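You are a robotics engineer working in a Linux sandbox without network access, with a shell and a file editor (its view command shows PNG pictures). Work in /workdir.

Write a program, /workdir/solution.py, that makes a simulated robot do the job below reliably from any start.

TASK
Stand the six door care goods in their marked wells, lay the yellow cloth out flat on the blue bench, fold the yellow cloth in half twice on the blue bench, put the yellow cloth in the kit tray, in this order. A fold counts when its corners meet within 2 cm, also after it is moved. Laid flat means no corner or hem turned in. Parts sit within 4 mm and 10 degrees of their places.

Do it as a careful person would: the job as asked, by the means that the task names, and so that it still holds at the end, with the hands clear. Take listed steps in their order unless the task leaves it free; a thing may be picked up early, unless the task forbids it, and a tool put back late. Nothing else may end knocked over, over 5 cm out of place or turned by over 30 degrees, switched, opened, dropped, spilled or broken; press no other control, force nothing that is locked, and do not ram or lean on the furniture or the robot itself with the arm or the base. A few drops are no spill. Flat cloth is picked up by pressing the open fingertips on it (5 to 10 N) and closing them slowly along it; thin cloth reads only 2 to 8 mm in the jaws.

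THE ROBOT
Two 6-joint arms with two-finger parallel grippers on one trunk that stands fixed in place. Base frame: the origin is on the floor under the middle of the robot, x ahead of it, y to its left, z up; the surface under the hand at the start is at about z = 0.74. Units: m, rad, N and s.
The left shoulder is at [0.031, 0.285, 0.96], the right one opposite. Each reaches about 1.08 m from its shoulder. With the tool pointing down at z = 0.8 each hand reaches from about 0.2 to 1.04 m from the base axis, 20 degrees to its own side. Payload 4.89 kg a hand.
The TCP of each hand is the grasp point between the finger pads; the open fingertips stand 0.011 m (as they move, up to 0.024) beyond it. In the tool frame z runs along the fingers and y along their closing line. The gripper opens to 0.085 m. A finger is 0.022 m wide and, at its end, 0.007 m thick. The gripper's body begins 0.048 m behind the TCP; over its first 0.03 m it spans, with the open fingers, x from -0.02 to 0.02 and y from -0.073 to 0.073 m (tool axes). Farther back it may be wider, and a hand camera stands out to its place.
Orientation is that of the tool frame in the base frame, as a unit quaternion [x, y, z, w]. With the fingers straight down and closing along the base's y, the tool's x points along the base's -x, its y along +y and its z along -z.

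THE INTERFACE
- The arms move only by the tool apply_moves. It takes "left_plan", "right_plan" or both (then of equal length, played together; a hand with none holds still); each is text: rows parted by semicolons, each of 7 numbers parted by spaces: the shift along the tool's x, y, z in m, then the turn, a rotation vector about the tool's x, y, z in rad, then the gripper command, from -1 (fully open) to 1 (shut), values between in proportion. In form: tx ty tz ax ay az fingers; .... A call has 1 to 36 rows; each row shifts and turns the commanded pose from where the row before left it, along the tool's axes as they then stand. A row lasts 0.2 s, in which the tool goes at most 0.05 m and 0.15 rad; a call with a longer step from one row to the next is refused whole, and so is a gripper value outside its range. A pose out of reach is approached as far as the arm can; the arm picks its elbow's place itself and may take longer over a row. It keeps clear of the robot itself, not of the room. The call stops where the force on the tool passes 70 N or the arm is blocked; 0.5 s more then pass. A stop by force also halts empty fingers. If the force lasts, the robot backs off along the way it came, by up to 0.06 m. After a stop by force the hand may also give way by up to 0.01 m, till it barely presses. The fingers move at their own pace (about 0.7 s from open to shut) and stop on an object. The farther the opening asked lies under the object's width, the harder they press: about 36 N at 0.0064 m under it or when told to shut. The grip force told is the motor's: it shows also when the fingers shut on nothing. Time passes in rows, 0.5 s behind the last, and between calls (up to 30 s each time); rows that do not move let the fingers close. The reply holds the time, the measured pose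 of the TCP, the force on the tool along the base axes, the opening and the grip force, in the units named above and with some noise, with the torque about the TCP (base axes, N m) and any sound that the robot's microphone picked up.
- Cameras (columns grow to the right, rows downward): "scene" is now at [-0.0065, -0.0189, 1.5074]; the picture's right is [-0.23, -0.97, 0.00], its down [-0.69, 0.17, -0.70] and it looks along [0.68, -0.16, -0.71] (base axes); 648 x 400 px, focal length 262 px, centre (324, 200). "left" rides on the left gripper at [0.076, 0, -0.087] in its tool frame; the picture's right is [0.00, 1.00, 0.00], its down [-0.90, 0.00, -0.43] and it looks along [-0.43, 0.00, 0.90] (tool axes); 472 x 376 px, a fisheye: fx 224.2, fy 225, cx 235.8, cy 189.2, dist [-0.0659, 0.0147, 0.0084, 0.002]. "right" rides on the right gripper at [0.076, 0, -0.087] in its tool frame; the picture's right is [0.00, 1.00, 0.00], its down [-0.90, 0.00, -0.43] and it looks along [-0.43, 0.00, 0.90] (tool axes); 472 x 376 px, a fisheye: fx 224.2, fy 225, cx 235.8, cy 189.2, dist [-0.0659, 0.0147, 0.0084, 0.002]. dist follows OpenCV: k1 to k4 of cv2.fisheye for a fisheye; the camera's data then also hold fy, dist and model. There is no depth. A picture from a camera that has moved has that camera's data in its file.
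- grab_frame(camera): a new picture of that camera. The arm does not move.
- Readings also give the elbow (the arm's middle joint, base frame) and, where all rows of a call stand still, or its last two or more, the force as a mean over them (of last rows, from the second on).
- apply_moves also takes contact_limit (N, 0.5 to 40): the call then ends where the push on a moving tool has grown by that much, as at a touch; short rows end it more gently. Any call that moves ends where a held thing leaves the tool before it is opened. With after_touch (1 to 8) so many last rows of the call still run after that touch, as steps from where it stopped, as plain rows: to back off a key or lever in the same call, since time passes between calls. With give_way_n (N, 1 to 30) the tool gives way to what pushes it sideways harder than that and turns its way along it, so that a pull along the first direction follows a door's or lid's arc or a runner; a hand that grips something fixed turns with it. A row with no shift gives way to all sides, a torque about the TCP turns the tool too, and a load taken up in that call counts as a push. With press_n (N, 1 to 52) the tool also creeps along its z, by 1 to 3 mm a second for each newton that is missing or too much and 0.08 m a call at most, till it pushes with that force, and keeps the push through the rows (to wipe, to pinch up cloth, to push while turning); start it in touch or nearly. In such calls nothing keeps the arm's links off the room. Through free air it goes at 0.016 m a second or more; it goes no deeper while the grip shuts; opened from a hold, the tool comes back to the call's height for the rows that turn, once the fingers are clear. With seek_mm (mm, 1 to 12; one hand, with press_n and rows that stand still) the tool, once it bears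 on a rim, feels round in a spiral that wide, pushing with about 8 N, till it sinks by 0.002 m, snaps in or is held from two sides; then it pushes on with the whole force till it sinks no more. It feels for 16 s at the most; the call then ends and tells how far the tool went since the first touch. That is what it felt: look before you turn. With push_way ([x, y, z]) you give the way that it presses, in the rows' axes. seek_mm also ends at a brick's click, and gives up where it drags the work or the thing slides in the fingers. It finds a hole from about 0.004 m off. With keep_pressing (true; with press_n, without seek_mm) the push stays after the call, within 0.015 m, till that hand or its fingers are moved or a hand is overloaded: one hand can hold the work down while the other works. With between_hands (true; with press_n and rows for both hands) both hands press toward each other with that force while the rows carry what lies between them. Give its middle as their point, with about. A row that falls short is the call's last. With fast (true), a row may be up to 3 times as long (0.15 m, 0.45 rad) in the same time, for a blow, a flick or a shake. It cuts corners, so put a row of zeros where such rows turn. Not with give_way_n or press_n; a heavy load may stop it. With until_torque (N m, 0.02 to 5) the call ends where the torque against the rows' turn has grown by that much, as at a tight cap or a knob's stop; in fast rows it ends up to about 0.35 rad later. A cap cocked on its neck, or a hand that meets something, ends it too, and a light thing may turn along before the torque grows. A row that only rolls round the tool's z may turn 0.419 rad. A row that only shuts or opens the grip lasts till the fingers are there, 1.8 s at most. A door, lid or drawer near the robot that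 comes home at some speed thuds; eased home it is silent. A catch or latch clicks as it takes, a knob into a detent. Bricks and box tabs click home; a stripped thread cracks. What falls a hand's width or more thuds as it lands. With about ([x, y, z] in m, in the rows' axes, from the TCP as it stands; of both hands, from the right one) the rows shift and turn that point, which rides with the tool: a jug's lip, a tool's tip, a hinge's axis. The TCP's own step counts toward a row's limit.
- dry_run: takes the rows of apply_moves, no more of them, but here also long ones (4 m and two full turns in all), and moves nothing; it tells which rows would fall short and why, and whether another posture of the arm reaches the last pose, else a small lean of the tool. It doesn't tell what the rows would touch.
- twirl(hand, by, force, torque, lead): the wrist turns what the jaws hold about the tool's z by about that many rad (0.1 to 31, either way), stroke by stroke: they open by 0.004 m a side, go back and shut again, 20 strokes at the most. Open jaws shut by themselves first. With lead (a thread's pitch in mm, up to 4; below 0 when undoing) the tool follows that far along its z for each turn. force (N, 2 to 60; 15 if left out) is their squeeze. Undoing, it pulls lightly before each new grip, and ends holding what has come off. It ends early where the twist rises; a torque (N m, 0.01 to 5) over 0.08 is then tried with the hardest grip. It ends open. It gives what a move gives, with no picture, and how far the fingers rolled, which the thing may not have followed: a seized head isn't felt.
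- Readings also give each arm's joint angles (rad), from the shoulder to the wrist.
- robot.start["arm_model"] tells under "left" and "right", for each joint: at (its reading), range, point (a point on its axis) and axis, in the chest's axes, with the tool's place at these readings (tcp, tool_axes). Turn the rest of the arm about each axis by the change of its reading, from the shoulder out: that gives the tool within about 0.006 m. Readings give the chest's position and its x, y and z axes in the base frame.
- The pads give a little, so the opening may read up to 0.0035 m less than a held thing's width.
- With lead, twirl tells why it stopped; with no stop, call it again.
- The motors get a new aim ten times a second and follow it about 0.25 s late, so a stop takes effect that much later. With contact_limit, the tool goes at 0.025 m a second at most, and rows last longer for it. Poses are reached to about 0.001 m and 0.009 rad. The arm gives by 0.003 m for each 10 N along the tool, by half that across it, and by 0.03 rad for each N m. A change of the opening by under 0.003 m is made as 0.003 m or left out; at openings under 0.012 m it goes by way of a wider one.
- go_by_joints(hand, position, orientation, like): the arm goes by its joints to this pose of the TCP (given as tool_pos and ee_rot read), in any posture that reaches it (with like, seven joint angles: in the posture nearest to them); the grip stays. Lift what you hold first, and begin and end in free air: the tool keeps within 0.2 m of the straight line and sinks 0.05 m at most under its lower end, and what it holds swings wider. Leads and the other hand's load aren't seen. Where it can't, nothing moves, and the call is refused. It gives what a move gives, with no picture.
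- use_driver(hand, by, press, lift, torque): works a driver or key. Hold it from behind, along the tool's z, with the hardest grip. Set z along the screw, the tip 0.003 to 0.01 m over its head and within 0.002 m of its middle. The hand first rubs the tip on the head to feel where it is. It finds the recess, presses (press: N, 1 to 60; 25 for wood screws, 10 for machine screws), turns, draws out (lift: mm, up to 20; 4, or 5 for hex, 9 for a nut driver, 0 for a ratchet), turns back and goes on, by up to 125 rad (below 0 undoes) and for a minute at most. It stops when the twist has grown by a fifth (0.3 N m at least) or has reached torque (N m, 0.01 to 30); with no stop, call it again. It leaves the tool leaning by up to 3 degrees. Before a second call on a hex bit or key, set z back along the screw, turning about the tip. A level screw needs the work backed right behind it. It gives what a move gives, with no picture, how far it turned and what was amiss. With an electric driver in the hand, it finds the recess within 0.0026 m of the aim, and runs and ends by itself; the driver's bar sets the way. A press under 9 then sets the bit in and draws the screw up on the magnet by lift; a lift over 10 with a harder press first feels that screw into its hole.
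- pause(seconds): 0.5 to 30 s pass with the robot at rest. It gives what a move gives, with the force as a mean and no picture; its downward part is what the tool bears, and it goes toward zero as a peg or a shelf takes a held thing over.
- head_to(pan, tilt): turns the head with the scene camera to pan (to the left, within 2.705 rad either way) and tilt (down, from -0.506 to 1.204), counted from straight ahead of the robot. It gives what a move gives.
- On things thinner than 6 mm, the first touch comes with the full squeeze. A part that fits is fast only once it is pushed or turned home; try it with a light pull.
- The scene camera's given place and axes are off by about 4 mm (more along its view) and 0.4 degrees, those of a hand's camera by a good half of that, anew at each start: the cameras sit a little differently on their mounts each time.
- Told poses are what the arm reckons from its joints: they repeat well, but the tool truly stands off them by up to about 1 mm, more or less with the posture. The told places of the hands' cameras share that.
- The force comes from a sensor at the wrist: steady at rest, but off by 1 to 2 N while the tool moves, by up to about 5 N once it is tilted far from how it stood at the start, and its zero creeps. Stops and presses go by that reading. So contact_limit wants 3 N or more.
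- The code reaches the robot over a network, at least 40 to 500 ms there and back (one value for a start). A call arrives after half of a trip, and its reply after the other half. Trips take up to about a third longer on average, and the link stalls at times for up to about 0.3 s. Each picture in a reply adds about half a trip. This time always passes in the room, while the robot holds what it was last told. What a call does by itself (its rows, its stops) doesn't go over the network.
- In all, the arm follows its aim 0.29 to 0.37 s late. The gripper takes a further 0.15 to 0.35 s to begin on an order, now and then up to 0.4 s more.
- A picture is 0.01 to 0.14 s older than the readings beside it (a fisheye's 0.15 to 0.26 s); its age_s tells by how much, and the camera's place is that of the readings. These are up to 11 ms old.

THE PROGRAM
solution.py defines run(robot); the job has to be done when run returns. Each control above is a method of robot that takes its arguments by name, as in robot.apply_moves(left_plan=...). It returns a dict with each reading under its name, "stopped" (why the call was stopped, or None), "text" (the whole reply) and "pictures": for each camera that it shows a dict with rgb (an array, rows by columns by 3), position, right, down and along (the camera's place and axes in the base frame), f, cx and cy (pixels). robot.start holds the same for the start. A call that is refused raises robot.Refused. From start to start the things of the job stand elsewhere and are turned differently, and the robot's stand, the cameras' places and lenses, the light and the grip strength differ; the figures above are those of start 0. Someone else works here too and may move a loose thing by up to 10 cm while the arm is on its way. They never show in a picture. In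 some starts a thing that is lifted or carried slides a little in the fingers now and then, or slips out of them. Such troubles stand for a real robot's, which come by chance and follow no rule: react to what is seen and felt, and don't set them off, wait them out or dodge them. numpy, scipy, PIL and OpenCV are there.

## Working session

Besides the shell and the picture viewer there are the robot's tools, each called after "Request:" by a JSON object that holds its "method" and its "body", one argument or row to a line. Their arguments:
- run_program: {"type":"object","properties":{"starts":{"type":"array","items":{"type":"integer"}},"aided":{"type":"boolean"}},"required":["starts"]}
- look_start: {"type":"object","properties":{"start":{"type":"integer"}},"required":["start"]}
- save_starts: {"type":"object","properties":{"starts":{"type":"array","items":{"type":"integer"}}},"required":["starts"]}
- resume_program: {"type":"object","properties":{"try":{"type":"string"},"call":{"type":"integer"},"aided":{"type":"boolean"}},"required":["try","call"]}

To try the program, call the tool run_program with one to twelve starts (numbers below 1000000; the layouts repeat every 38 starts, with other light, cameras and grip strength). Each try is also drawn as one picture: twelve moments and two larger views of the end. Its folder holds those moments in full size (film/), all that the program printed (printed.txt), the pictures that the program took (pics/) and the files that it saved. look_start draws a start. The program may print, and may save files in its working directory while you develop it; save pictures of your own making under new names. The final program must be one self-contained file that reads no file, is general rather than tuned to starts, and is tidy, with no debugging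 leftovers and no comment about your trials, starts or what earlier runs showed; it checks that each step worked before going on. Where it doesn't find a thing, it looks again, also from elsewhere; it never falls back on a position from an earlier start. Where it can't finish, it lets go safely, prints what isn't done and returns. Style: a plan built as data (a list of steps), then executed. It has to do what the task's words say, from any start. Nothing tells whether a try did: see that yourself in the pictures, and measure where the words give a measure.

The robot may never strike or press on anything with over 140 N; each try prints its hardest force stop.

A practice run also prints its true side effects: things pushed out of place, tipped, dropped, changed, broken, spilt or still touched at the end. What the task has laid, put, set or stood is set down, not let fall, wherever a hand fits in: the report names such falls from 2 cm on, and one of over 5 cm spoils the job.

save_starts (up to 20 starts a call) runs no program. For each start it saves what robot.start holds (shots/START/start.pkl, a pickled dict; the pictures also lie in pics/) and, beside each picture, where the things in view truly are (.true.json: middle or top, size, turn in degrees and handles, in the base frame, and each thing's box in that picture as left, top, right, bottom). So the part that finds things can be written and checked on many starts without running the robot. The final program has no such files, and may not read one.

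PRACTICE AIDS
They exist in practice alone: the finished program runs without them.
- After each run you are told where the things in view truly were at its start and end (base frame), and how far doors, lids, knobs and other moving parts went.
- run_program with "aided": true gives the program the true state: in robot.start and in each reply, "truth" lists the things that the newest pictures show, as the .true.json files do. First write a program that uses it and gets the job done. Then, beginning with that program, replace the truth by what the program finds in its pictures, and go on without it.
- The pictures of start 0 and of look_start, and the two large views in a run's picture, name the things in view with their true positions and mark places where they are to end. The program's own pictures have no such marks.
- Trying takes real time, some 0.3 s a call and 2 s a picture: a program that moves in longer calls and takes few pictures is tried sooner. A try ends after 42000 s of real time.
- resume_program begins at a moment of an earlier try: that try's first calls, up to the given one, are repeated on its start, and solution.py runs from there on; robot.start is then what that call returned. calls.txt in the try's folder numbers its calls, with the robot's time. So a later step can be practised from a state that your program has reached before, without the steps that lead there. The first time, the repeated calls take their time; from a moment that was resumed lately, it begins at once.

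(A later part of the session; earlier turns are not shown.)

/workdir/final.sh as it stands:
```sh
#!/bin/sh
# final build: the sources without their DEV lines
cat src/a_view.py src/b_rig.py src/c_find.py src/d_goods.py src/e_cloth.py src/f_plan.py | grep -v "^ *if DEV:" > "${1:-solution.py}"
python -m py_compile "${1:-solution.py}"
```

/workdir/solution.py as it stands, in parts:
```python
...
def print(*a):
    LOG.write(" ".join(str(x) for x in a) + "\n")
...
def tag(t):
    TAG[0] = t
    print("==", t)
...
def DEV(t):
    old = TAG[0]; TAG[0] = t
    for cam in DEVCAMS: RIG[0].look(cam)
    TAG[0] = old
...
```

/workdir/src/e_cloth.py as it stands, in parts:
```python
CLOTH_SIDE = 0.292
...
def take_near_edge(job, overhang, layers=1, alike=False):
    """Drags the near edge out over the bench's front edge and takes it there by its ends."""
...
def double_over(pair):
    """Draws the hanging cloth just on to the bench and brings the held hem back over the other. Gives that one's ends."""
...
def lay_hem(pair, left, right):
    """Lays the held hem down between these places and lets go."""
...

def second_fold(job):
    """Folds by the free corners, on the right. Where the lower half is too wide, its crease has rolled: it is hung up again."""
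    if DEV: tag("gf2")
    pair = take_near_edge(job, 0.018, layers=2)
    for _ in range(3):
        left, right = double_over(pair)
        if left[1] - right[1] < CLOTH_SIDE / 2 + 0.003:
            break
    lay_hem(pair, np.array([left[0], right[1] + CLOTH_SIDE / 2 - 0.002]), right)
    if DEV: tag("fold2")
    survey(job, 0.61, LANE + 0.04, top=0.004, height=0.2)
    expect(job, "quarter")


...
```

```bash
cd /workdir; cat src/d_goods.py; cat dev/debug.py
```

```text
CARRY = BENCH + 0.048   # the height of a carried good's foot
TRAVEL = 0.93           # the height at which an empty hand clears the goods
AISLE = FRONT + 0.04    # goods go along the bench's front at this x
LEAFLET = 0.9           # the leaflet leans behind this x
LANE = -0.09            # both hands reach the whole cloth where its middle is at this y


class Job:
    """The robot and what it has found out so far."""

    def __init__(self, robot):
        self.rig = Rig(robot)
        self.attempt = 0
        self.tray = None
        self.home = None        # the tray's y before it was slid
        self.wells = {}         # each good's well, in the tray's axes
        self.feet = {}          # where each good stands
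        self.waiting = []       # the goods that are not yet in their wells
        self.good, self.hand, self.held = None, "right", None   # the good in work, its hand, its foot in that tool's frame
        self.before = []        # views of the tray without the good in work
        self.cloth, self.shape = None, "loose"
        self.pleated = False    # whether the heap has been drawn out once
        self.redraws = 0        # how often the cloth lay flat but for a corner

    def elsewhere(self):
        """A shift of the places to look from, another one for each try of a step."""
        return self.attempt % 4 * np.array([-0.02, 0.015, 0.02])

    def gate(self):
        """Where the left hand, which cannot reach the wells, leaves goods for the right one."""
        return np.array([AISLE + 0.01, self.tray.middle[1] + 0.43])

    def hand_for(self, p):
        left, right = (posture(hand, at(p, TRAVEL), upright())[1] for hand in HANDS)
        return "left" if p[1] > self.gate()[1] + 0.06 or right < min(0.02, left) else "right"

    def way_from(self, p):
        """The way to the tray's bay: along the bench's front, round the cloth, and squarely over the near wall."""
        (x, y), gate = self.tray.middle, self.gate()
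        entry = np.clip(p[1], y - 0.06, y + 0.06)
        way = [gate if p[1] > gate[1] else (AISLE, p[1]), (AISLE, entry), (x - 0.06, entry)]
        return way[2:] if p[0] > x - 0.14 and p[1] < y + 0.135 else way

    def others(self):
        return {good: foot for good, foot in self.feet.items() if good is not self.good}


def park(job, hand):
    job.rig.rise(hand, TRAVEL)
    place, (p, R) = (0.60, job.tray.middle[1] + 0.75) if hand == "left" else (0.75, job.tray.middle[1]), job.rig.aim[hand]
    if np.linalg.norm(p[:2] - place) > 0.01:
        job.rig.move({hand: [(at(place, 0.98), upright(attitude(R)[2]))]})


def look_round(rig, hand, p):
    """Three views from one place, with the hand turned a quarter further for each."""
    views, order = [], 1 if attitude(rig.aim[hand][1])[2] < 0 else -1
    for yaw in (-np.pi / 2, 0, np.pi / 2)[::order]:
        rig.move({hand: [(p, upright(yaw), OPEN)]})
        views.append(rig.look(hand))
    return views[::order]


def look_into_tray(job):
    job.rig.rise("right", TRAVEL)
    return look_round(job.rig, "right", job.tray.point(0.02, 0, 0.96))


def find_tray(job):
    job.rig.rise("right", TRAVEL)
    for y in (job.tray.middle[1] if job.tray else -0.3, -0.42, -0.18):
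        job.rig.move({"right": [(np.array([0.80, y, 0.98]), upright(), OPEN)]})
        view = job.rig.look("right")
        with suppress(Trouble):
            job.tray = Tray(view)
            if DEV: print("TRAY", job.tray.middle, np.degrees(job.tray.turn))
            return view
    raise Trouble("the tray is not in view")


def find_wells(job):
    """Finds the wells, reads their marks and lets them tell how the right camera sits."""
    views = [find_tray(job)]
    views += look_round(job.rig, "right", job.tray.point(0.085, 0, 0.86) + job.elsewhere())
    sightings = [(view, k, find_well(view, good, job.tray.point(*well)))
                 for k, (good, well) in enumerate(zip(GOODS, Tray.WELLS)) for view in views]
    sightings = [sighting for sighting in sightings if sighting[2] is not None]
    wells = [middle for view, k, middle in sightings if view is views[2]]
    if len(wells) < 6 or len(sightings) < 15:
        raise Trouble("the wells are not in view")
    job.rig.mount["right"] = fit_mount(sightings)
    marks = [near(well - 0.0275 * at(heading(job.tray.turn)), 0.002, 0.0005, Tray.BLOCK) for well in wells[:4]]
    sticks = sticks_by_colour([np.median(views[2].sample(mark), (0, 1)) for mark in marks])
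    job.wells = dict(zip([*sticks, BOTTLE, TIN], Tray.WELLS))
    if DEV: print("WELLS", len(sightings), job.rig.mount["right"] * 1000, [g.name for g in sticks])
    park(job, "right")


def find_goods(job):
    """Finds the six goods and lets them tell how the left camera sits."""
    rig, y = job.rig, job.tray.middle[1] + 0.59
    rig.rise("left", 0.98)
    views = [view for side in (-0.11, 0.11) for view in look_round(rig, "left", [0.78, y + side, 0.98] + job.elsewhere())]
    feet = []
    for good in (TIN, BOTTLE, *STICKS):
        feet.append(locate(views, good, grid(FRONT, LEAFLET, y - 0.32, y + 0.3, BENCH, 0.0025), feet))
        if DEV: print("FOUND", feet[-1], locate.score)
    job.waiting = [TIN, BOTTLE, *sticks_by_colour([stick_colour(views, foot) for foot in feet[2:]])]
    job.feet = dict(zip(job.waiting, feet))
    sightings = [(view, good, pinpoint(view, good, foot)) for good, foot in job.feet.items() for view in views]
    rig.mount["left"] = fit_mount([(view, good, foot + good.body / 2 * Z) for view, good, foot in sightings if foot is not None])
    if DEV: print("GOODS", rig.mount["left"] * 1000, {g.name[:5]: (f[:2] - KNOWN[g.name]["centre"][:2]).round(3) for g, f in job.feet.items() if g.name in KNOWN})


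def free_turn(job, foot, liked):
    """The hand's orientation that leaves its fingers most room round the good at this place."""
    def room(yaw):
        least = min(0.02, LEAFLET - foot[0] - 0.07 * abs(np.sin(yaw)) - 0.02 * abs(np.cos(yaw)))
        for other, there in job.others().items():
            over = there[2] + other.height - foot[2] - job.good.grip
            extent = 0.011 if over < 0.031 else 0.02, job.good.radius + 0.016 + max(0, over - 0.012) / 2
            beyond = np.maximum(abs((there - foot) @ upright(yaw))[:2] - extent, 0)
            least = min(least, np.linalg.norm(beyond) - other.radius)
        return least - 0.002 * abs(yaw - liked)

    return upright(max(np.linspace(-np.pi / 2, np.pi / 2, 25), key=room))


def holds_good(job):
    return job.rig.gap[job.hand] < 2 * job.good.radius and abs(job.rig.width(job.hand) - 2 * job.good.radius) < 0.0022


def held_foot(job):
    p, R = job.rig.pose(job.hand)
    return p + R @ job.held


def reach_over(job, hand, p, R):
    park(job, "right" if hand == "left" else "left")
    job.hand = hand
    job.rig.rise(hand, TRAVEL)
    job.rig.move({hand: [(at(p, TRAVEL), R, OPEN), (p + 0.11 * Z,)]})


def grip(job, foot, tips, depth):
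    """Feels down the last depth to this point with the open fingertips and shuts them on the good."""
    rig, hand, width = job.rig, job.hand, 2 * job.good.radius
    goal = tips - tip_reach(width) * rig.aim[hand][1][:, 2]
    rig.move({hand: [(None, None, width + 0.016), (goal + (depth + 0.005) * Z,)]}, speed=0.1)
    if not rig.move({hand: [(goal,)]}, speed=0.025, contact_limit=6):
        if rig.aim[hand][0][2] > goal[2] + 0.006:
            raise Trouble("a finger has met something")
        rig.move({hand: [(rig.aim[hand][0] + 0.004 * Z,)]})
    rig.set_gap([hand], width - 0.004)
    if not holds_good(job):
        raise Trouble(f"the {job.good.name} is not in the jaws")
    p, R = rig.pose(hand)
    job.held = R.T @ (foot - p) * [1, 0, 1]


def take(job, hand):
    """Looks at the standing good from close by and grips it."""
    good, foot = job.good, job.feet[job.good]
    reach_over(job, hand, foot, free_turn(job, foot, np.pi / 2 * (hand == "right")))
    foot = pinpoint(job.rig.look(hand), good, foot)
    if DEV: print("HOVER", good.name, foot, pinpoint.score, KNOWN.get(good.name, {}).get("centre"))
    if foot is None:
        raise Trouble(f"the {good.name} is no longer where it was")
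    job.feet[good] = foot
    grip(job, foot, foot + good.grip * Z, min(good.height, 0.06) - good.grip)


def carry(job, feet, R=None, speed=0.12, **options):
    """Takes the held good's foot through these points. False where it ended at a touch."""
    if DEV: print("  carry", np.round(feet[-1], 4))
    now = job.rig.pose(job.hand)[1]
    reached = job.rig.move({job.hand: [(foot - (now if R is None else R) @ job.held, R) for foot in feet]}, speed, **options)
    if not holds_good(job):
        raise Trouble(f"the {job.good.name} has left the jaws")
    return reached


def bring(job, way, R, bulk=0.0):
    """Lifts the good just clear of the tray and of the goods by this way and carries it along. One that lies has more bulk."""
    foot = held_foot(job)
    path = np.concatenate([np.linspace(a, b, 50) for a, b in zip([foot[:2], *way], way)])
    tops = [there[2] + other.height + 0.008 for other, there in job.others().items()
            if np.linalg.norm(path - there[:2], axis=1).min() < other.radius + job.good.radius + 0.014 + 4 * bulk]
    height = max(CARRY, foot[2], *tops) + bulk
    carry(job, [at(foot, height)])
    carry(job, [at(xy, height) for xy in way], R)


def lower(job, foot):
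    return carry(job, [foot], speed=0.025, contact_limit=4)


def release(job):
    rig, hand, foot = job.rig, job.hand, held_foot(job)
    job.feet[job.good], job.held = at(foot, job.tray.ground(foot)), None
    rig.set_gap([hand], 2 * job.good.radius + 0.01)
    p, R = rig.aim[hand]
    rig.move({hand: [(p - 0.04 * R[:, 2],), (at(p - 0.04 * R[:, 2], TRAVEL),)]})


def set_down(job):
    if lower(job, at(held_foot(job), BENCH - 0.012)):
        raise Trouble(f"the {job.good.name} has not met the bench")
    release(job)


def leave_at_gate(job, *way):
    bring(job, [*way, job.gate()], free_turn(job, at(job.gate(), BENCH), attitude(job.rig.aim[job.hand][1])[2]))
    set_down(job)


def seat(job):
    """Carries the good to its well, looks at the well once more and feels the good in."""
    tray, good = job.tray, job.good
    x, y = job.wells[good]
    bring(job, [*job.way_from(job.feet[good]), tray.point(x - 0.065, y)[:2]], upright(np.pi / 2 + tray.turn))
    well = find_well(job.rig.look("right"), good, tray.point(x, y))
    if DEV: print("WELL", well, find_well.score, "foot", held_foot(job), "true", KNOWN.get(good.name, {}).get("centre"), KNOWN.get(good.name, {}).get("tilt"))
    if well is None:
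        raise Trouble(f"the well of the {good.name} is not in view")
    well = well + [-0.0005, 0.0003, 0]
    carry(job, [at(well, CARRY)])
    lower(job, well + 0.002 * Z)
    for miss in (0 * X, -X, X, Y, -Y, X + Y, -X - Y, Y - X, X - Y):
        foot = held_foot(job)
        carry(job, [foot + 0.003 * Z, at(well + 0.0016 * miss, foot[2] + 0.003)], speed=0.03)
        lower(job, at(well + 0.0016 * miss, Tray.FLOOR - 0.008))
        if DEV: print("INSERT", miss, held_foot(job) - at(well, Tray.FLOOR), job.rig.now["right_wrist_torque"])
        if held_foot(job)[2] < Tray.FLOOR + 0.007:
            return release(job)
    raise Trouble(f"the {good.name} does not go into its well")


def stand_next_good(job):
    """Stands the good that is foremost on the way in its well, so that none is carried over another."""
    def distance(good):
        return np.linalg.norm(np.diff([job.feet[good][:2], *job.way_from(job.feet[good])], axis=0), axis=1).sum()

    if not job.attempt or not job.before:
        job.good, job.before = min(job.waiting, key=distance), []
        if DEV: tag("ref")
        job.before = look_into_tray(job)
    if DEV: tag(job.good.name.split()[0])
    if job.hand_for(job.feet[job.good]) == "left":
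        take(job, "left")
        leave_at_gate(job)
    take(job, "right")
    seat(job)
    job.waiting.remove(job.good)


def search_tray(job):
    views, y = look_into_tray(job), job.tray.middle[1]
    places = grid(FRONT, 1.0, y - 0.17, y + 0.24, Tray.RIM, 0.003).reshape(-1, 3)
    return find_pose(views, [*map(changed, job.before, views)], job.good, job.tray, places)


def search_bench(job, xy):
    hand = job.hand_for(xy)
    park(job, "right" if hand == "left" else "left")
    views = look_round(job.rig, hand, at(xy, 0.95) + job.elsewhere())
    places = near(xy, 0.18, 0.003, BENCH + 0.025).reshape(-1, 3)
    places = places[is_clear(places, job.others().values()) & (job.tray.ground(places) == BENCH) & (places[:, 0] < LEAFLET + 0.02)]
    return find_pose(views, [~is_yellow(view.rgb) for view in views], job.good, job.tray, places)


def search(job, lost):
    """The foot and axis of the good in work, looked for where it was lost and then all along the bench."""
    y = job.tray.middle[1]
    spots = sorted(((0.74, y + offset) for offset in (-0.22, 0, 0.24, 0.46, 0.68)), key=lambda xy: abs(xy[1] - lost[1]))
    for xy in [(min(lost[0], 0.8), lost[1])] * int(lost[1] > y + 0.15) + spots:
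        with suppress(Trouble):
            return search_tray(job) if xy[1] == y else search_bench(job, xy)
    raise Trouble(f"the {job.good.name} is not found")


def stand_up(job, foot, axis):
    """Takes a fallen good across its axis and tips it upright at the bench's front, where the hand may lie level."""
    good, tilt, lean = job.good, min(np.arccos(axis[2]), np.pi / 2), 0.2
    tips = foot + good.grip * axis - min(0.008, good.radius - 0.004) * Z
    hand = job.hand_for(tips + 0.045 * axis)
    yaws = np.clip(posture(hand, tips, upright())[0] + np.linspace(-2.85, 2.85, 200), -3.1, 3.1)
    yaw = max(yaws, key=lambda angle: heading(angle) @ axis[:2])
    reach_over(job, hand, tips, orientation(*lean * across(heading(yaw)), yaw))
    grip(job, foot, tips, 0.03)
    place = np.array([AISLE, np.clip(foot[1], job.tray.middle[1] + 0.17, job.gate()[1])])
    bring(job, [(AISLE, min(foot[1], place[1])), place], orientation(0, lean, 0), bulk=good.radius)
    carry(job, [held_foot(job)], orientation(0, lean - tilt, 0))
    set_down(job)
    job.rig.move({hand: [(at(place, TRAVEL), upright())]})


def regain_good(job):
    """After a mishap: a good that is still held is put back on the bench. Then it is looked for, and stood up if need be."""
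    good = job.good
    if job.held is not None and holds_good(job):
        leave_at_gate(job, (AISLE, min(held_foot(job)[1], job.gate()[1])))
        find_tray(job)
    elif job.held is not None:
        stop = held_foot(job)
        job.feet[good], job.held = stop + np.clip(job.feet[good] - stop, -0.03, 0.03), None
    job.rig.set_gap([job.hand], 2 * good.radius + 0.016)
    for hand in HANDS:
        park(job, hand)
    foot, axis = search(job, job.feet[good])
    if DEV: print("REFOUND", foot + axis * good.height / 2, axis, find_pose.score, KNOWN.get(good.name))
    top = foot + good.height * axis
    fell_back = abs(axis[2]) < 0.2 and (top - foot)[:2] @ (job.feet[good] - (foot + top) / 2)[:2] > 0
    if good is not BOTTLE and (axis[2] < -0.2 or fell_back):
        foot, axis = top, -axis
    job.feet[good] = foot
    if axis[2] < 0.95:
        if DEV: tag("standup")
        stand_up(job, foot, axis)


def slide_tray(job, limit):
    """Slides the tray by its right wall to its own place, or to this y where that lies farther right."""
    rig = job.rig
    find_tray(job)
    home = job.tray.middle[1] if job.home is None else job.home
    goal = min(home, limit)
    shift = goal - job.tray.middle[1]
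    if abs(shift) < 0.012:
        return
    wall = job.tray.point(0.005, 0.0035 - Tray.HALF[1], Tray.RIM + 0.007)
    rig.move({"right": [(at(wall, TRAVEL), upright(), 0.035), (wall + 0.025 * Z,)]})
    if not rig.move({"right": [(wall,)]}, speed=0.025, contact_limit=6):
        raise Trouble("a finger has met the tray")
    rig.set_gap(["right"], 0.003)
    if not 0.004 < rig.width("right") < 0.012:
        raise Trouble("the tray's wall is not in the jaws")
    job.home = home
    rig.move({"right": [(wall + shift * Y,)]}, speed=0.05)
    rig.set_gap(["right"], 0.03)
    job.tray.middle[1] = goal
    find_tray(job)
    if abs(goal - job.tray.middle[1]) > 0.012:
        raise Trouble("the tray has not followed")


def make_room(job):
    slide_tray(job, LANE - 0.34)


def put_tray_back(job):
    slide_tray(job, np.inf)


def let_go_of_tray(job):
    job.rig.set_gap(["right"], 0.035)


# ---- debugging layer ----
import pickle, time, traceback
LOG = open("log.txt", "w", buffering=1)
def print(*a):
    LOG.write(" ".join(str(x) for x in a) + "\n")
np.set_printoptions(precision=4, suppress=True, linewidth=200)
TAG = ["look"]; COUNT = [0]; TRUTH = [None]; KNOWN = {}
_play = Rig.play
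def play(self, tracks, options):
    t = time.time()
    try:
        return _play(self, tracks, options)
    finally:
        extra = {k: v for k, v in self.now.items() if ("reach" in k or k == "stopped" or "sound" in k or "heard" in k) and v}
        print(f"  t={self.now['t']:.1f}", *[f"{h[0]} {self.pose(h)[0]} e{np.linalg.norm(self.pose(h)[0] - tracks[h][-1][0]) * 1000:.1f} w={self.width(h):.4f} g={self.now[h + '_grasp_force']} F={self.now[h + '_force']}" for h in tracks], options or "", str(extra)[:260] if extra else "", f"({time.time() - t:.0f}s)")
Rig.play = play
_look = Rig.look
class Tap:
    def __init__(self, robot): self.robot = robot
    def __getattr__(self, k): return getattr(self.robot, k)
    def grab_frame(self, camera):
        r = self.robot.grab_frame(camera=camera)
        TRUTH[0] = r.get("truth"); COUNT[0] += 1
        pickle.dump(dict(r["pictures"][camera], truth=TRUTH[0], mount=RIG[0].mount[camera], now={k: v for k, v in RIG[0].now.items() if k not in ("pictures", "arm_model")}), open(f"d{COUNT[0]:03d}_{TAG[0]}_{camera}.pkl", "wb"))
        for c in TRUTH[0] or []:
            if "centre" in c:
                old = KNOWN.get(c["name"]); KNOWN[c["name"]] = c
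                if c["name"] != "yellow cloth" and (old is None or np.linalg.norm(np.subtract(old["centre"], c["centre"])) > 0.0015 or old["tilt"] != c["tilt"]):
                    print("THING", TAG[0], c["name"], c["centre"], "yaw", c["yaw"], "tilt", c["tilt"])
            if c["name"] == "yellow cloth":
                print("CLOTH", TAG[0], c["own_corners"], c["top_z"], c["lies_open"])
        return r
RIG = [None]
_init = Rig.__init__
def init(self, robot):
    RIG[0] = self
    _init(self, Tap(robot)); self.mount['scene'] = np.zeros(6)
    for h in HANDS:
        w = self.now[h + "_grip_width"]
        self.gap[h] = OPEN if w > 0.08 else 0.0 if w < 0.01 else w
Rig.__init__ = init
def tag(t):
    TAG[0] = t
    print("==", t)
def slide(rig, y0, y1):
    R = upright(np.pi / 2)
    rig.move({"right": [(np.array([0.6635, y0, 0.87]), R, 0.03), (np.array([0.6635, y0, 0.777]),)]})
    rig.set_gap(["right"], 0.0)
    rig.move({"right": [(np.array([0.6635, y1, 0.777]),)]}, speed=0.06)
    rig.set_gap(["right"], 0.03)
    rig.move({"right": [(np.array([0.6635, y1, 0.87]),)]})
def DEV(t):
    old = TAG[0]; TAG[0] = t
    for cam in DEVCAMS: RIG[0].look(cam)
    TAG[0] = old
DEVCAMS = ["right"]
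def show(c):
    print("OUTLINE area", round(c.area, 3), "len", c.lengths, "blunt", c.blunt, "waves", np.array(c.waves), "corners", np.round(c.corners, 3).tolist())
    return c
_perform = perform
def perform(job, step):
    done = _perform(job, step)
    if not done and step.act is stand_next_good:
        print("GIVEUP", job.good.name); job.waiting.remove(job.good); return True
    return done
if "run" in globals():
    _run = run
    def run(robot):
        try:
            _run(robot)
            tag("final"); RIG[0].look("scene"); print("END t", RIG[0].now["t"])
        except Exception:
            print(traceback.format_exc())
ALWAYS = False
```

```bash
cd /workdir; python - <<'EOF'
import re
p='src/e_cloth.py'
s=open(p).read()
old=s[s.index('def second_fold(job):'):s.index('    if DEV: tag("fold2")')]
new='''def second_fold(job):
    """Folds by the free corners, on the right. A lower half that is too wide shows that its layers have shifted."""
    if DEV: tag("gf2")
    pair = take_near_edge(job, 0.018, layers=2)
    left, right = double_over(pair)
    if left[1] - right[1] > CLOTH_SIDE / 2 + 0.005:
        print("Not done well: the cloth's layers have shifted, so its corners may not meet")
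    lay_hem(pair, np.array([left[0], right[1] + CLOTH_SIDE / 2 - 0.002]), right)
'''
s=s.replace(old,new)
open(p,'w').write(s)
EOF
export OMP_NUM_THREADS=1; ./build.sh; timeout 500 python dev/fake2.py cloth 2>&1 | tail -25; ./final.sh; grep -n "DEV\|truth\|pickle\|open(" solution.py; wc -l solution.py; python -m pyflakes solution.py 2>&1 | head
mkdir -p dev/src_035; cp src/* dev/src_035/
```

```text
-0.33 turn_lengthwise ARMS 0.035 [0.58, -0.119, 0.785] [0.902, -0.119, 0.785]
-0.33 turn_lengthwise ARMS 0.04 [0.58, -0.121, 0.792] [0.902, -0.121, 0.792]
-0.33 turn_lengthwise 46
-0.33 second_fold 42
-0.33 stow REACHleft 0.009 [0.848, -0.265, 0.936]
-0.33 stow REACHleft 0.011 [0.848, -0.265, 0.906]
-0.33 stow 38
heap (0.68, -0.05) (0.68, -0.09) ARMS 0.036 [0.68, -0.04, 0.89] [0.68, -0.1, 0.89]
heap (0.68, -0.05) (0.68, -0.09) ARMS 0.036 [0.68, -0.04, 0.77] [0.68, -0.1, 0.77]
heap (0.68, -0.05) (0.68, -0.09) ARMS 0.036 [0.68, -0.04, 0.77] [0.68, -0.1, 0.77]
heap (0.68, -0.05) (0.68, -0.09) ARMS 0.036 [0.68, -0.04, 0.77] [0.68, -0.1, 0.77]
heap (0.68, -0.05) (0.68, -0.09) ARMS 0.034 [0.68, -0.061, 1.093] [0.68, -0.119, 1.093]
-0.23 draw_out 33
-0.23 first_fold 45
-0.23 turn_lengthwise ARMS 0.035 [0.58, -0.119, 0.785] [0.902, -0.119, 0.785]
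-0.23 turn_lengthwise ARMS 0.04 [0.58, -0.121, 0.792] [0.902, -0.121, 0.792]
-0.23 turn_lengthwise 46
-0.23 second_fold 42
-0.23 stow 37
heap (0.68, -0.05) (0.68, -0.09) ARMS 0.036 [0.68, -0.04, 0.89] [0.68, -0.1, 0.89]
heap (0.68, -0.05) (0.68, -0.09) ARMS 0.036 [0.68, -0.04, 0.77] [0.68, -0.1, 0.77]
heap (0.68, -0.05) (0.68, -0.09) ARMS 0.036 [0.68, -0.04, 0.77] [0.68, -0.1, 0.77]
heap (0.68, -0.05) (0.68, -0.09) ARMS 0.036 [0.68, -0.04, 0.77] [0.68, -0.1, 0.77]
heap (0.68, -0.05) (0.68, -0.09) ARMS 0.034 [0.68, -0.061, 1.093] [0.68, -0.119, 1.093]
side 0.605 -0.24 -0.2 ARMS 0.041 [0.645, -0.133, 0.912] [0.832, -0.188, 0.912]
1304 solution.py
python3.13: No module named pyflakes
```

Request:
{"method": "run_program", "body": {
  "starts": [100,101,102,103,104,105,106,107,108,109,110,111]
}}

```text
start 100: the program ran to its end; ended at 840 s after 423 calls; force stops 0; side effects: none; picture: runs/035_start100/film.png
truly, at the start (base frame, m): white wax stick middle [0.647, 0.322, 0.767], turned -137.0 degrees; beige wax stick middle [0.768, 0.382, 0.767], turned 61.0 degrees; red wax stick middle [0.81, 0.415, 0.767], turned -171.0 degrees; brown wax stick middle [0.768, 0.337, 0.767], turned -160.0 degrees; door oil bottle middle [0.671, 0.223, 0.78], turned 55.0 degrees; green wax tin middle [0.646, 0.07, 0.757], turned 119.0 degrees; yellow cloth middle [0.874, -0.09, 0.757], its own corners [[0.821, -0.016, 0.741], [0.779, -0.083, 0.756], [0.966, -0.153, 0.741], [0.917, -0.014, 0.742]], 27% lying open; blue bench top [0.84, -0.08, 0.74], turned -90.0 degrees; kit tray top [0.762, -0.33, 0.746], turned -90.0 degrees; kit tray middle [0.795, -0.33, 0.755], turned -90.0 degrees
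truly, at the end (base frame, m): white wax stick middle [0.902, -0.237, 0.773], turned -137.0 degrees; beige wax stick middle [0.902, -0.268, 0.773], turned 67.0 degrees; red wax stick middle [0.902, -0.299, 0.773], turned -168.0 degrees; brown wax stick middle [0.902, -0.33, 0.773], turned -152.0 degrees; door oil bottle middle [0.902, -0.367, 0.786], turned 56.0 degrees; green wax tin middle [0.9, -0.414, 0.763], turned 117.0 degrees; yellow cloth middle [0.757, -0.331, 0.749], its own corners [[0.688, -0.398, 0.75], [0.685, -0.4, 0.747], [0.686, -0.401, 0.748], [0.685, -0.399, 0.748]], 25% lying open; blue bench top [0.84, -0.08, 0.74], turned -90.0 degrees; kit tray top [0.762, -0.33, 0.746], turned -90.0 degrees; kit tray middle [0.795, -0.33, 0.755], turned -90.0 degrees; care kit leaflet middle [0.964, 0.298, 0.873], turned -95.0 degrees

start 101: the program ran to its end; ended at 805 s after 434 calls; force stops 0; side effects: none; picture: runs/035_start101/film.png
truly, at the start (base frame, m): white wax stick middle [0.7, 0.461, 0.767], turned -164.0 degrees; beige wax stick middle [0.856, 0.151, 0.767], turned -112.0 degrees; red wax stick middle [0.796, 0.1, 0.767], turned -91.0 degrees; brown wax stick middle [0.802, 0.146, 0.767], turned 129.0 degrees; door oil bottle middle [0.646, 0.248, 0.78], turned -14.0 degrees; green wax tin middle [0.686, 0.333, 0.757], turned -84.0 degrees; yellow cloth middle [0.849, -0.08, 0.757], its own corners [[0.789, -0.022, 0.741], [0.748, -0.074, 0.749], [0.931, -0.127, 0.741], [0.925, -0.001, 0.741]], 28% lying open; blue bench top [0.84, -0.08, 0.74], turned -90.0 degrees; kit tray top [0.762, -0.33, 0.746], turned -90.0 degrees; care kit leaflet middle [0.984, 0.308, 0.873], turned -91.0 degrees; kit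 tray middle [0.795, -0.33, 0.755], turned -90.0 degrees
truly, at the end (base frame, m): white wax stick middle [0.901, -0.237, 0.773], turned -169.0 degrees; beige wax stick middle [0.901, -0.268, 0.773], turned -112.0 degrees; red wax stick middle [0.901, -0.299, 0.773], turned -92.0 degrees; brown wax stick middle [0.901, -0.33, 0.773], turned 130.0 degrees; door oil bottle middle [0.901, -0.367, 0.786], turned -13.0 degrees; green wax tin middle [0.899, -0.414, 0.763], turned -83.0 degrees; yellow cloth middle [0.754, -0.333, 0.749], its own corners [[0.686, -0.402, 0.75], [0.684, -0.401, 0.747], [0.683, -0.403, 0.748], [0.684, -0.402, 0.749]], 26% lying open; blue bench top [0.84, -0.08, 0.74], turned -90.0 degrees; kit tray top [0.761, -0.33, 0.746], turned -90.0 degrees; kit tray middle [0.794, -0.33, 0.755], turned -90.0 degrees; care kit leaflet middle [0.984, 0.308, 0.873], turned -91.0 degrees

start 102: the program ran to its end; ended at 1057 s after 521 calls; force stops 0; side effects: none; picture: runs/035_start102/film.png
truly, at the start (base frame, m): white wax stick middle [0.715, 0.134, 0.767], turned -125.0 degrees; beige wax stick middle [0.646, 0.18, 0.767], turned -145.0 degrees; red wax stick middle [0.713, 0.319, 0.767], turned 104.0 degrees; brown wax stick middle [0.687, 0.453, 0.767], turned -77.0 degrees; door oil bottle middle [0.806, 0.299, 0.78], turned -128.0 degrees; green wax tin middle [0.655, 0.384, 0.757], turned -114.0 degrees; yellow cloth middle [0.83, -0.053, 0.758], its own corners [[0.74, -0.022, 0.741], [0.745, -0.103, 0.75], [0.924, -0.054, 0.741], [0.831, 0.034, 0.742]], 25% lying open; blue bench top [0.84, -0.08, 0.74], turned -90.0 degrees; kit tray top [0.762, -0.33, 0.746], turned -90.0 degrees; care kit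 leaflet middle [0.973, 0.304, 0.873], turned -92.0 degrees
truly, at the end (base frame, m): white wax stick middle [0.9, -0.237, 0.773], turned -116.0 degrees; beige wax stick middle [0.9, -0.268, 0.773], turned -151.0 degrees; red wax stick middle [0.9, -0.299, 0.773], turned 102.0 degrees; brown wax stick middle [0.9, -0.33, 0.773], turned -74.0 degrees; door oil bottle middle [0.901, -0.367, 0.786], turned -127.0 degrees; green wax tin middle [0.899, -0.414, 0.763], turned -116.0 degrees; yellow cloth middle [0.757, -0.33, 0.75], its own corners [[0.687, -0.394, 0.75], [0.687, -0.402, 0.749], [0.678, -0.396, 0.749], [0.693, -0.399, 0.749]], 27% lying open; blue bench top [0.84, -0.08, 0.74], turned -90.0 degrees; kit tray top [0.76, -0.331, 0.746], turned -90.0 degrees; kit tray middle [0.793, -0.33, 0.755], turned -90.0 degrees; care kit leaflet middle [0.973, 0.304, 0.873], turned -92.0 degrees
lay the cloth out flat: the cloth does not lie flat yet
lay the cloth out flat: a hand has missed the cloth or a layer of it
a corner of the cloth is not flat
fold the cloth in half again: a hand has missed the cloth or a layer of it

start 103: the program ran to its end; ended at 1016 s after 524 calls; force stops 0; side effects: none; picture: runs/035_start103/film.png
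truly, at the start (base frame, m): white wax stick middle [0.811, 0.25, 0.767], turned -149.0 degrees; beige wax stick middle [0.669, 0.294, 0.767], turned -56.0 degrees; red wax stick middle [0.661, 0.146, 0.767], turned -128.0 degrees; brown wax stick middle [0.736, 0.448, 0.767], turned -40.0 degrees; door oil bottle middle [0.822, 0.178, 0.78], turned 3.0 degrees; green wax tin middle [0.727, 0.149, 0.757], turned -30.0 degrees; yellow cloth middle [0.847, -0.071, 0.757], its own corners [[0.784, 0.017, 0.741], [0.748, -0.043, 0.748], [0.925, -0.131, 0.742], [0.91, -0.011, 0.741]], 30% lying open; blue bench top [0.84, -0.08, 0.74], turned -90.0 degrees; kit tray top [0.762, -0.33, 0.746], turned -90.0 degrees; kit tray middle [0.795, -0.33, 0.755], turned -90.0 degrees
truly, at the end (base frame, m): white wax stick middle [0.904, -0.236, 0.773], turned -134.0 degrees; beige wax stick middle [0.903, -0.267, 0.773], turned -65.0 degrees; red wax stick middle [0.903, -0.298, 0.773], turned -126.0 degrees; brown wax stick middle [0.903, -0.329, 0.773], turned -42.0 degrees; door oil bottle middle [0.903, -0.366, 0.786], turned 4.0 degrees; green wax tin middle [0.9, -0.413, 0.763], turned -28.0 degrees; yellow cloth middle [0.757, -0.327, 0.749], its own corners [[0.686, -0.399, 0.748], [0.687, -0.397, 0.747], [0.69, -0.401, 0.747], [0.687, -0.394, 0.753]], 26% lying open; blue bench top [0.84, -0.08, 0.74], turned -90.0 degrees; kit tray top [0.763, -0.328, 0.746], turned -90.0 degrees; kit tray middle [0.796, -0.328, 0.755], turned -90.0 degrees; care kit leaflet middle [0.985, 0.299, 0.873], turned -91.0 degrees
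stand good 5 of 6 in its well: stopped in row 11 (left hand): the held thing left the tool; the commanded pose is now the measured one
stand good 5 of 6 in its well: stopped in row 8 (right hand): the held thing left the tool; the commanded pose is now the measured one
stand good 5 of 6 in its well: stopped in row 8 (right hand): the held thing left the tool; the commanded pose is now the measured one
stand good 5 of 6 in its well: stopped in row 12 (right hand): the held thing left the tool; the commanded pose is now the measured one
stand good 6 of 6 in its well: stopped in row 5 (right hand): the held thing left the tool; the commanded pose is now the measured one

start 104: the program ran to its end; ended at 859 s after 451 calls; force stops 0; side effects: none; picture: runs/035_start104/film.png
truly, at the start (base frame, m): white wax stick middle [0.728, 0.287, 0.767], turned 119.0 degrees; beige wax stick middle [0.697, 0.203, 0.767], turned 116.0 degrees; red wax stick middle [0.778, 0.223, 0.767], turned 100.0 degrees; brown wax stick middle [0.838, 0.471, 0.767], turned 140.0 degrees; door oil bottle middle [0.779, 0.358, 0.78], turned 82.0 degrees; green wax tin middle [0.768, 0.161, 0.757], turned -65.0 degrees; yellow cloth middle [0.886, -0.021, 0.756], its own corners [[0.802, 0.039, 0.741], [0.791, -0.041, 0.749], [0.985, -0.041, 0.741], [0.892, 0.061, 0.741]], 27% lying open; blue bench top [0.84, -0.03, 0.74], turned -90.0 degrees; kit tray top [0.762, -0.28, 0.746], turned -90.0 degrees; kit tray middle [0.795, -0.28, 0.755], turned -90.0 degrees
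truly, at the end (base frame, m): white wax stick middle [0.903, -0.187, 0.773], turned 116.0 degrees; beige wax stick middle [0.903, -0.218, 0.773], turned 115.0 degrees; red wax stick middle [0.903, -0.249, 0.773], turned 91.0 degrees; brown wax stick middle [0.903, -0.28, 0.773], turned 139.0 degrees; door oil bottle middle [0.903, -0.317, 0.786], turned 84.0 degrees; green wax tin middle [0.901, -0.364, 0.763], turned -64.0 degrees; yellow cloth middle [0.757, -0.282, 0.749], its own corners [[0.689, -0.355, 0.749], [0.688, -0.351, 0.747], [0.688, -0.353, 0.748], [0.686, -0.354, 0.749]], 27% lying open; blue bench top [0.84, -0.03, 0.74], turned -90.0 degrees; kit tray top [0.763, -0.28, 0.746], turned -90.0 degrees; kit tray middle [0.796, -0.28, 0.755], turned -90.0 degrees; care kit leaflet middle [0.979, 0.349, 0.873], turned -91.0 degrees
stand good 6 of 6 in its well: stopped in row 8 (left hand): the held thing left the tool; the commanded pose is now the measured one

start 105: the program ran to its end; ended at 936 s after 498 calls; force stops 0; side effects: none; picture: runs/035_start105/film.png
truly, at the start (base frame, m): white wax stick middle [0.841, 0.135, 0.767], turned 16.0 degrees; beige wax stick middle [0.706, 0.336, 0.767], turned 126.0 degrees; red wax stick middle [0.631, 0.176, 0.767], turned 38.0 degrees; brown wax stick middle [0.823, 0.179, 0.767], turned 74.0 degrees; door oil bottle middle [0.757, 0.336, 0.78], turned 58.0 degrees; green wax tin middle [0.739, 0.447, 0.757], turned 16.0 degrees; yellow cloth middle [0.908, -0.026, 0.756], its own corners [[0.823, 0.031, 0.741], [0.81, -0.055, 0.758], [1.006, -0.06, 0.741], [0.957, 0.07, 0.741]], 29% lying open; blue bench top [0.84, -0.08, 0.74], turned -90.0 degrees; kit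 tray top [0.762, -0.33, 0.746], turned -90.0 degrees; kit tray middle [0.795, -0.33, 0.755], turned -90.0 degrees; care kit leaflet middle [0.983, 0.298, 0.873], turned -93.0 degrees
truly, at the end (base frame, m): white wax stick middle [0.898, -0.236, 0.773], turned 15.0 degrees; beige wax stick middle [0.898, -0.267, 0.773], turned 132.0 degrees; red wax stick middle [0.898, -0.299, 0.773], turned 38.0 degrees; brown wax stick middle [0.898, -0.329, 0.773], turned 74.0 degrees; door oil bottle middle [0.897, -0.366, 0.786], turned 61.0 degrees; green wax tin middle [0.897, -0.413, 0.763], turned 15.0 degrees; yellow cloth middle [0.755, -0.331, 0.749], its own corners [[0.682, -0.401, 0.749], [0.685, -0.4, 0.75], [0.685, -0.402, 0.747], [0.685, -0.4, 0.748]], 27% lying open; blue bench top [0.84, -0.08, 0.74], turned -90.0 degrees; kit tray top [0.76, -0.33, 0.746], turned -90.0 degrees; kit tray middle [0.793, -0.33, 0.755], turned -90.0 degrees; care kit leaflet middle [0.983, 0.298, 0.873], turned -93.0 degrees
stand good 4 of 6 in its well: stopped in row 20 (right hand): the held thing left the tool; the commanded pose is now the measured one
lay the cloth out flat: the cloth does not lie flat yet

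start 106: the program ran to its end; ended at 888 s after 455 calls; force stops 0; side effects: none; picture: runs/035_start106/film.png
truly, at the start (base frame, m): white wax stick middle [0.647, 0.289, 0.767], turned -142.0 degrees; beige wax stick middle [0.722, 0.237, 0.767], turned -95.0 degrees; red wax stick middle [0.846, 0.13, 0.767], turned 133.0 degrees; brown wax stick middle [0.735, 0.33, 0.767], turned -127.0 degrees; door oil bottle middle [0.814, 0.353, 0.78], turned -24.0 degrees; green wax tin middle [0.748, 0.168, 0.757], turned 39.0 degrees; yellow cloth middle [0.853, -0.015, 0.758], its own corners [[0.768, 0.047, 0.741], [0.752, -0.029, 0.75], [0.935, -0.063, 0.741], [0.898, 0.08, 0.748]], 30% lying open; blue bench top [0.84, -0.08, 0.74], turned -90.0 degrees; kit tray top [0.762, -0.33, 0.746], turned -90.0 degrees; kit tray middle [0.795, -0.33, 0.755], turned -90.0 degrees
truly, at the end (base frame, m): white wax stick middle [0.902, -0.238, 0.773], turned -147.0 degrees; beige wax stick middle [0.902, -0.269, 0.773], turned -107.0 degrees; red wax stick middle [0.902, -0.3, 0.773], turned 134.0 degrees; brown wax stick middle [0.902, -0.331, 0.773], turned -128.0 degrees; door oil bottle middle [0.901, -0.368, 0.786], turned -24.0 degrees; green wax tin middle [0.899, -0.416, 0.763], turned 43.0 degrees; yellow cloth middle [0.755, -0.333, 0.749], its own corners [[0.685, -0.405, 0.747], [0.685, -0.398, 0.747], [0.686, -0.404, 0.747], [0.687, -0.403, 0.749]], 26% lying open; blue bench top [0.84, -0.08, 0.74], turned -90.0 degrees; kit tray top [0.762, -0.33, 0.746], turned -90.0 degrees; kit tray middle [0.795, -0.331, 0.755], turned -90.0 degrees; care kit leaflet middle [0.979, 0.295, 0.873], turned -90.0 degrees

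start 107: the program ran to its end; ended at 1056 s after 488 calls; force stops 0; side effects: none; picture: runs/035_start107/film.png
truly, at the start (base frame, m): white wax stick middle [0.758, 0.448, 0.767], turned 41.0 degrees; beige wax stick middle [0.775, 0.409, 0.767], turned -103.0 degrees; red wax stick middle [0.719, 0.202, 0.767], turned -3.0 degrees; brown wax stick middle [0.855, 0.272, 0.767], turned -145.0 degrees; door oil bottle middle [0.721, 0.34, 0.78], turned 164.0 degrees; green wax tin middle [0.755, 0.135, 0.757], turned 110.0 degrees; yellow cloth middle [0.811, -0.044, 0.757], its own corners [[0.753, 0.03, 0.741], [0.703, -0.043, 0.749], [0.891, -0.089, 0.741], [0.907, 0.017, 0.741]], 30% lying open; blue bench top [0.84, -0.08, 0.74], turned -90.0 degrees; kit tray top [0.762, -0.33, 0.746], turned -90.0 degrees; kit tray middle [0.795, -0.33, 0.755], turned -90.0 degrees
truly, at the end (base frame, m): white wax stick middle [0.904, -0.237, 0.773], turned 42.0 degrees; beige wax stick middle [0.904, -0.268, 0.773], turned -105.0 degrees; red wax stick middle [0.904, -0.3, 0.773], turned -9.0 degrees; brown wax stick middle [0.904, -0.331, 0.773], turned -145.0 degrees; door oil bottle middle [0.904, -0.368, 0.786], turned 165.0 degrees; green wax tin middle [0.901, -0.415, 0.763], turned 112.0 degrees; yellow cloth middle [0.761, -0.335, 0.749], its own corners [[0.69, -0.406, 0.747], [0.688, -0.399, 0.747], [0.689, -0.403, 0.747], [0.692, -0.406, 0.75]], 27% lying open; blue bench top [0.84, -0.08, 0.74], turned -90.0 degrees; kit tray top [0.764, -0.33, 0.746], turned -90.0 degrees; kit tray middle [0.797, -0.33, 0.755], turned -90.0 degrees; care kit leaflet middle [0.987, 0.3, 0.873], turned -90.0 degrees
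stand good 6 of 6 in its well: stopped in row 9 (left hand): the held thing left the tool; the commanded pose is now the measured one
a corner of the cloth is not flat

start 108: the program ran to its end; ended at 1494 s after 807 calls; force stops 0; side effects: none; picture: runs/035_start108/film.png
truly, at the start (base frame, m): white wax stick middle [0.787, 0.106, 0.767], turned 51.0 degrees; beige wax stick middle [0.714, 0.165, 0.767], turned 109.0 degrees; red wax stick middle [0.808, 0.214, 0.767], turned 30.0 degrees; brown wax stick middle [0.767, 0.375, 0.767], turned -141.0 degrees; door oil bottle middle [0.706, 0.374, 0.78], turned 59.0 degrees; green wax tin middle [0.691, 0.311, 0.757], turned 65.0 degrees; yellow cloth middle [0.828, -0.05, 0.757], its own corners [[0.759, -0.002, 0.741], [0.727, -0.063, 0.75], [0.914, -0.089, 0.741], [0.836, 0.017, 0.752]], 30% lying open; blue bench top [0.84, -0.08, 0.74], turned -90.0 degrees; kit tray top [0.762, -0.33, 0.746], turned -90.0 degrees; kit tray middle [0.795, -0.33, 0.755], turned -90.0 degrees; care kit leaflet middle [0.966, 0.294, 0.873], turned -85.0 degrees
truly, at the end (base frame, m): white wax stick middle [0.9, -0.333, 0.773], turned 52.0 degrees; beige wax stick middle [0.9, -0.364, 0.773], turned 119.0 degrees; red wax stick middle [0.9, -0.395, 0.773], turned 33.0 degrees; brown wax stick middle [0.9, -0.426, 0.773], turned -137.0 degrees; door oil bottle middle [0.9, -0.463, 0.786], turned 61.0 degrees; green wax tin middle [0.901, -0.509, 0.763], turned 47.0 degrees; yellow cloth middle [0.752, -0.055, 0.743], its own corners [[0.607, -0.12, 0.754], [0.635, -0.09, 0.748], [0.897, -0.132, 0.741], [0.899, -0.122, 0.741]], 50% lying open; blue bench top [0.84, -0.08, 0.74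], turned -90.0 degrees; kit tray top [0.762, -0.428, 0.746], turned -90.0 degrees; care kit leaflet middle [0.966, 0.294, 0.873], turned -85.0 degrees
stand good 1 of 6 in its well: stopped in row 25 (right hand): the held thing left the tool; the commanded pose is now the measured one
stand good 4 of 6 in its well: stopped in row 4 (right hand): the held thing left the tool; the commanded pose is now the measured one
stand good 6 of 6 in its well: stopped in row 5 (right hand): the held thing left the tool; the commanded pose is now the measured one
lay the cloth out flat: the cloth does not lie flat yet
a corner of the cloth is not flat
lay the cloth out flat: the cloth does not lie flat yet
a corner of the cloth is not flat
lay the cloth out flat: the cloth does not lie flat yet
a corner of the cloth is not flat
a corner of the cloth is not flat
lay the cloth out flat: the cloth does not lie flat yet
a corner of the cloth is not flat
fold the cloth in half again: a hand has missed the cloth or a layer of it
fold the cloth in half again: a hand has missed the cloth or a layer of it
fold the cloth in half again: a hand has missed the cloth or a layer of it
fold the cloth in half again: a hand has missed the cloth or a layer of it
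Not done: fold the cloth in half again; slide the tray back; put the cloth in the tray

start 109: the program ran to its end; ended at 631 s after 279 calls; force stops 0; side effects: none; picture: runs/035_start109/film.png
truly, at the start (base frame, m): white wax stick middle [0.73, 0.447, 0.767], turned 11.0 degrees; beige wax stick middle [0.824, 0.372, 0.767], turned -149.0 degrees; red wax stick middle [0.822, 0.119, 0.767], turned 31.0 degrees; brown wax stick middle [0.79, 0.475, 0.767], turned 110.0 degrees; door oil bottle middle [0.665, 0.318, 0.78], turned -148.0 degrees; green wax tin middle [0.741, 0.211, 0.757], turned -18.0 degrees; yellow cloth middle [0.831, -0.056, 0.757], its own corners [[0.783, 0.01, 0.741], [0.732, -0.042, 0.75], [0.896, -0.121, 0.741], [0.873, 0.027, 0.747]], 29% lying open; blue bench top [0.84, -0.08, 0.74], turned -90.0 degrees; kit tray top [0.762, -0.33, 0.746], turned -90.0 degrees; care kit leaflet middle [0.98, 0.295, 0.873], turned -92.0 degrees; kit tray middle [0.795, -0.33, 0.755], turned -90.0 degrees
truly, at the end (base frame, m): white wax stick middle [0.73, 0.447, 0.767], turned 11.0 degrees; beige wax stick middle [0.824, 0.372, 0.767], turned -149.0 degrees; red wax stick middle [0.901, -0.298, 0.773], turned 28.0 degrees; brown wax stick middle [0.79, 0.475, 0.767], turned 110.0 degrees; door oil bottle middle [0.763, -0.408, 0.761], turned -120.0 degrees; green wax tin middle [0.902, -0.413, 0.763], turned -24.0 degrees; yellow cloth middle [0.831, -0.056, 0.757], its own corners [[0.783, 0.01, 0.741], [0.732, -0.042, 0.75], [0.896, -0.121, 0.741], [0.873, 0.027, 0.747]], 29% lying open; blue bench top [0.84, -0.08, 0.74], turned -90.0 degrees; kit tray top [0.762, -0.33, 0.746], turned -90.0 degrees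; kit tray middle [0.795, -0.33, 0.755], turned -90.0 degrees; care kit leaflet middle [0.98, 0.295, 0.873], turned -92.0 degrees
stand good 2 of 6 in its well: stopped in row 25 (right hand): the held thing left the tool; the commanded pose is now the measured one
stand good 3 of 6 in its well: stopped in row 29 (right hand): the held thing left the tool; the commanded pose is now the measured one
stand good 3 of 6 in its well: a finger has met something
stand good 3 of 6 in its well: a finger has met something
stand good 3 of 6 in its well: a finger has met something
stand good 3 of 6 in its well: a finger has met something
stand good 3 of 6 in its well: a finger has met something
stand good 3 of 6 in its well: a finger has met something
stand good 3 of 6 in its well: a finger has met something
Not done: stand good 3 of 6 in its well; stand good 4 of 6 in its well; stand good 5 of 6 in its well; stand good 6 of 6 in its well; slide the tray aside; lay the cloth out flat; fold the cloth in half; turn the cloth lengthwise; fold the cloth in half again; slide the tray back; put the cloth in the tray

start 110: the program ran to its end; ended at 1202 s after 592 calls; force stops 0; side effects: none; picture: runs/035_start110/film.png
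truly, at the start (base frame, m): white wax stick middle [0.85, 0.197, 0.767], turned -69.0 degrees; beige wax stick middle [0.775, 0.277, 0.767], turned -51.0 degrees; red wax stick middle [0.781, 0.346, 0.767], turned 54.0 degrees; brown wax stick middle [0.834, 0.407, 0.767], turned -148.0 degrees; door oil bottle middle [0.793, 0.48, 0.78], turned -118.0 degrees; green wax tin middle [0.7, 0.231, 0.757], turned 163.0 degrees; yellow cloth middle [0.838, -0.032, 0.758], its own corners [[0.741, 0.013, 0.746], [0.749, -0.064, 0.756], [0.927, -0.053, 0.741], [0.854, 0.054, 0.741]], 27% lying open; blue bench top [0.84, -0.08, 0.74], turned -90.0 degrees; kit tray top [0.762, -0.33, 0.746], turned -90.0 degrees; kit tray middle [0.795, -0.33, 0.755], turned -90.0 degrees; care kit leaflet middle [0.987, 0.3, 0.873], turned -90.0 degrees
truly, at the end (base frame, m): white wax stick middle [0.9, -0.235, 0.773], turned -65.0 degrees; beige wax stick middle [0.901, -0.266, 0.773], turned -46.0 degrees; red wax stick middle [0.902, -0.297, 0.773], turned 62.0 degrees; brown wax stick middle [0.899, -0.328, 0.773], turned 81.0 degrees; door oil bottle middle [0.9, -0.365, 0.786], turned -117.0 degrees; green wax tin middle [0.899, -0.412, 0.763], turned 164.0 degrees; yellow cloth middle [0.758, -0.333, 0.749], its own corners [[0.691, -0.407, 0.749], [0.689, -0.4, 0.749], [0.691, -0.405, 0.747], [0.692, -0.407, 0.75]], 26% lying open; blue bench top [0.84, -0.08, 0.74], turned -90.0 degrees; kit tray top [0.761, -0.33, 0.746], turned -90.0 degrees; kit tray middle [0.794, -0.33, 0.755], turned -90.0 degrees; care kit leaflet middle [0.987, 0.3, 0.873], turned -90.0 degrees
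stand good 1 of 6 in its well: stopped in row 4 (left hand): the held thing left the tool; the commanded pose is now the measured one
stand good 2 of 6 in its well: stopped in row 9 (right hand): the held thing left the tool; the commanded pose is now the measured one
stand good 3 of 6 in its well: stopped in row 11 (right hand): the held thing left the tool; the commanded pose is now the measured one
stand good 5 of 6 in its well: stopped in row 4 (right hand): the held thing left the tool; the commanded pose is now the measured one
stand good 5 of 6 in its well: stopped in row 7 (right hand): the held thing left the tool; the commanded pose is now the measured one
stand good 5 of 6 in its well: stopped in row 17 (right hand): the held thing left the tool; the commanded pose is now the measured one

start 111: the program ran to its end; ended at 854 s after 445 calls; force stops 0; side effects: none; picture: runs/035_start111/film.png
truly, at the start (base frame, m): white wax stick middle [0.712, 0.469, 0.767], turned 112.0 degrees; beige wax stick middle [0.78, 0.204, 0.767], turned -93.0 degrees; red wax stick middle [0.819, 0.075, 0.767], turned 139.0 degrees; brown wax stick middle [0.731, 0.119, 0.767], turned 148.0 degrees; door oil bottle middle [0.759, 0.304, 0.78], turned 51.0 degrees; green wax tin middle [0.637, 0.419, 0.757], turned -95.0 degrees; yellow cloth middle [0.864, -0.074, 0.758], its own corners [[0.802, 0.013, 0.75], [0.772, -0.054, 0.757], [0.934, -0.142, 0.741], [0.921, -0.013, 0.745]], 28% lying open; blue bench top [0.84, -0.08, 0.74], turned -90.0 degrees; kit tray top [0.762, -0.33, 0.746], turned -90.0 degrees; kit tray middle [0.795, -0.33, 0.755], turned -90.0 degrees; care kit leaflet middle [0.959, 0.293, 0.873], turned -92.0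 degrees
truly, at the end (base frame, m): white wax stick middle [0.901, -0.238, 0.773], turned 119.0 degrees; beige wax stick middle [0.901, -0.269, 0.773], turned -96.0 degrees; red wax stick middle [0.901, -0.3, 0.773], turned 135.0 degrees; brown wax stick middle [0.901, -0.331, 0.773], turned 153.0 degrees; door oil bottle middle [0.901, -0.368, 0.786], turned 51.0 degrees; green wax tin middle [0.899, -0.415, 0.763], turned -99.0 degrees; yellow cloth middle [0.754, -0.331, 0.749], its own corners [[0.684, -0.405, 0.749], [0.683, -0.395, 0.749], [0.682, -0.401, 0.747], [0.687, -0.403, 0.75]], 27% lying open; blue bench top [0.84, -0.08, 0.74], turned -90.0 degrees; kit tray top [0.761, -0.331, 0.746], turned -90.0 degrees; kit tray middle [0.794, -0.331, 0.755], turned -90.0 degrees; care kit leaflet middle [0.959, 0.293, 0.873], turned -92.0 degrees
a corner of the cloth is not flat
```

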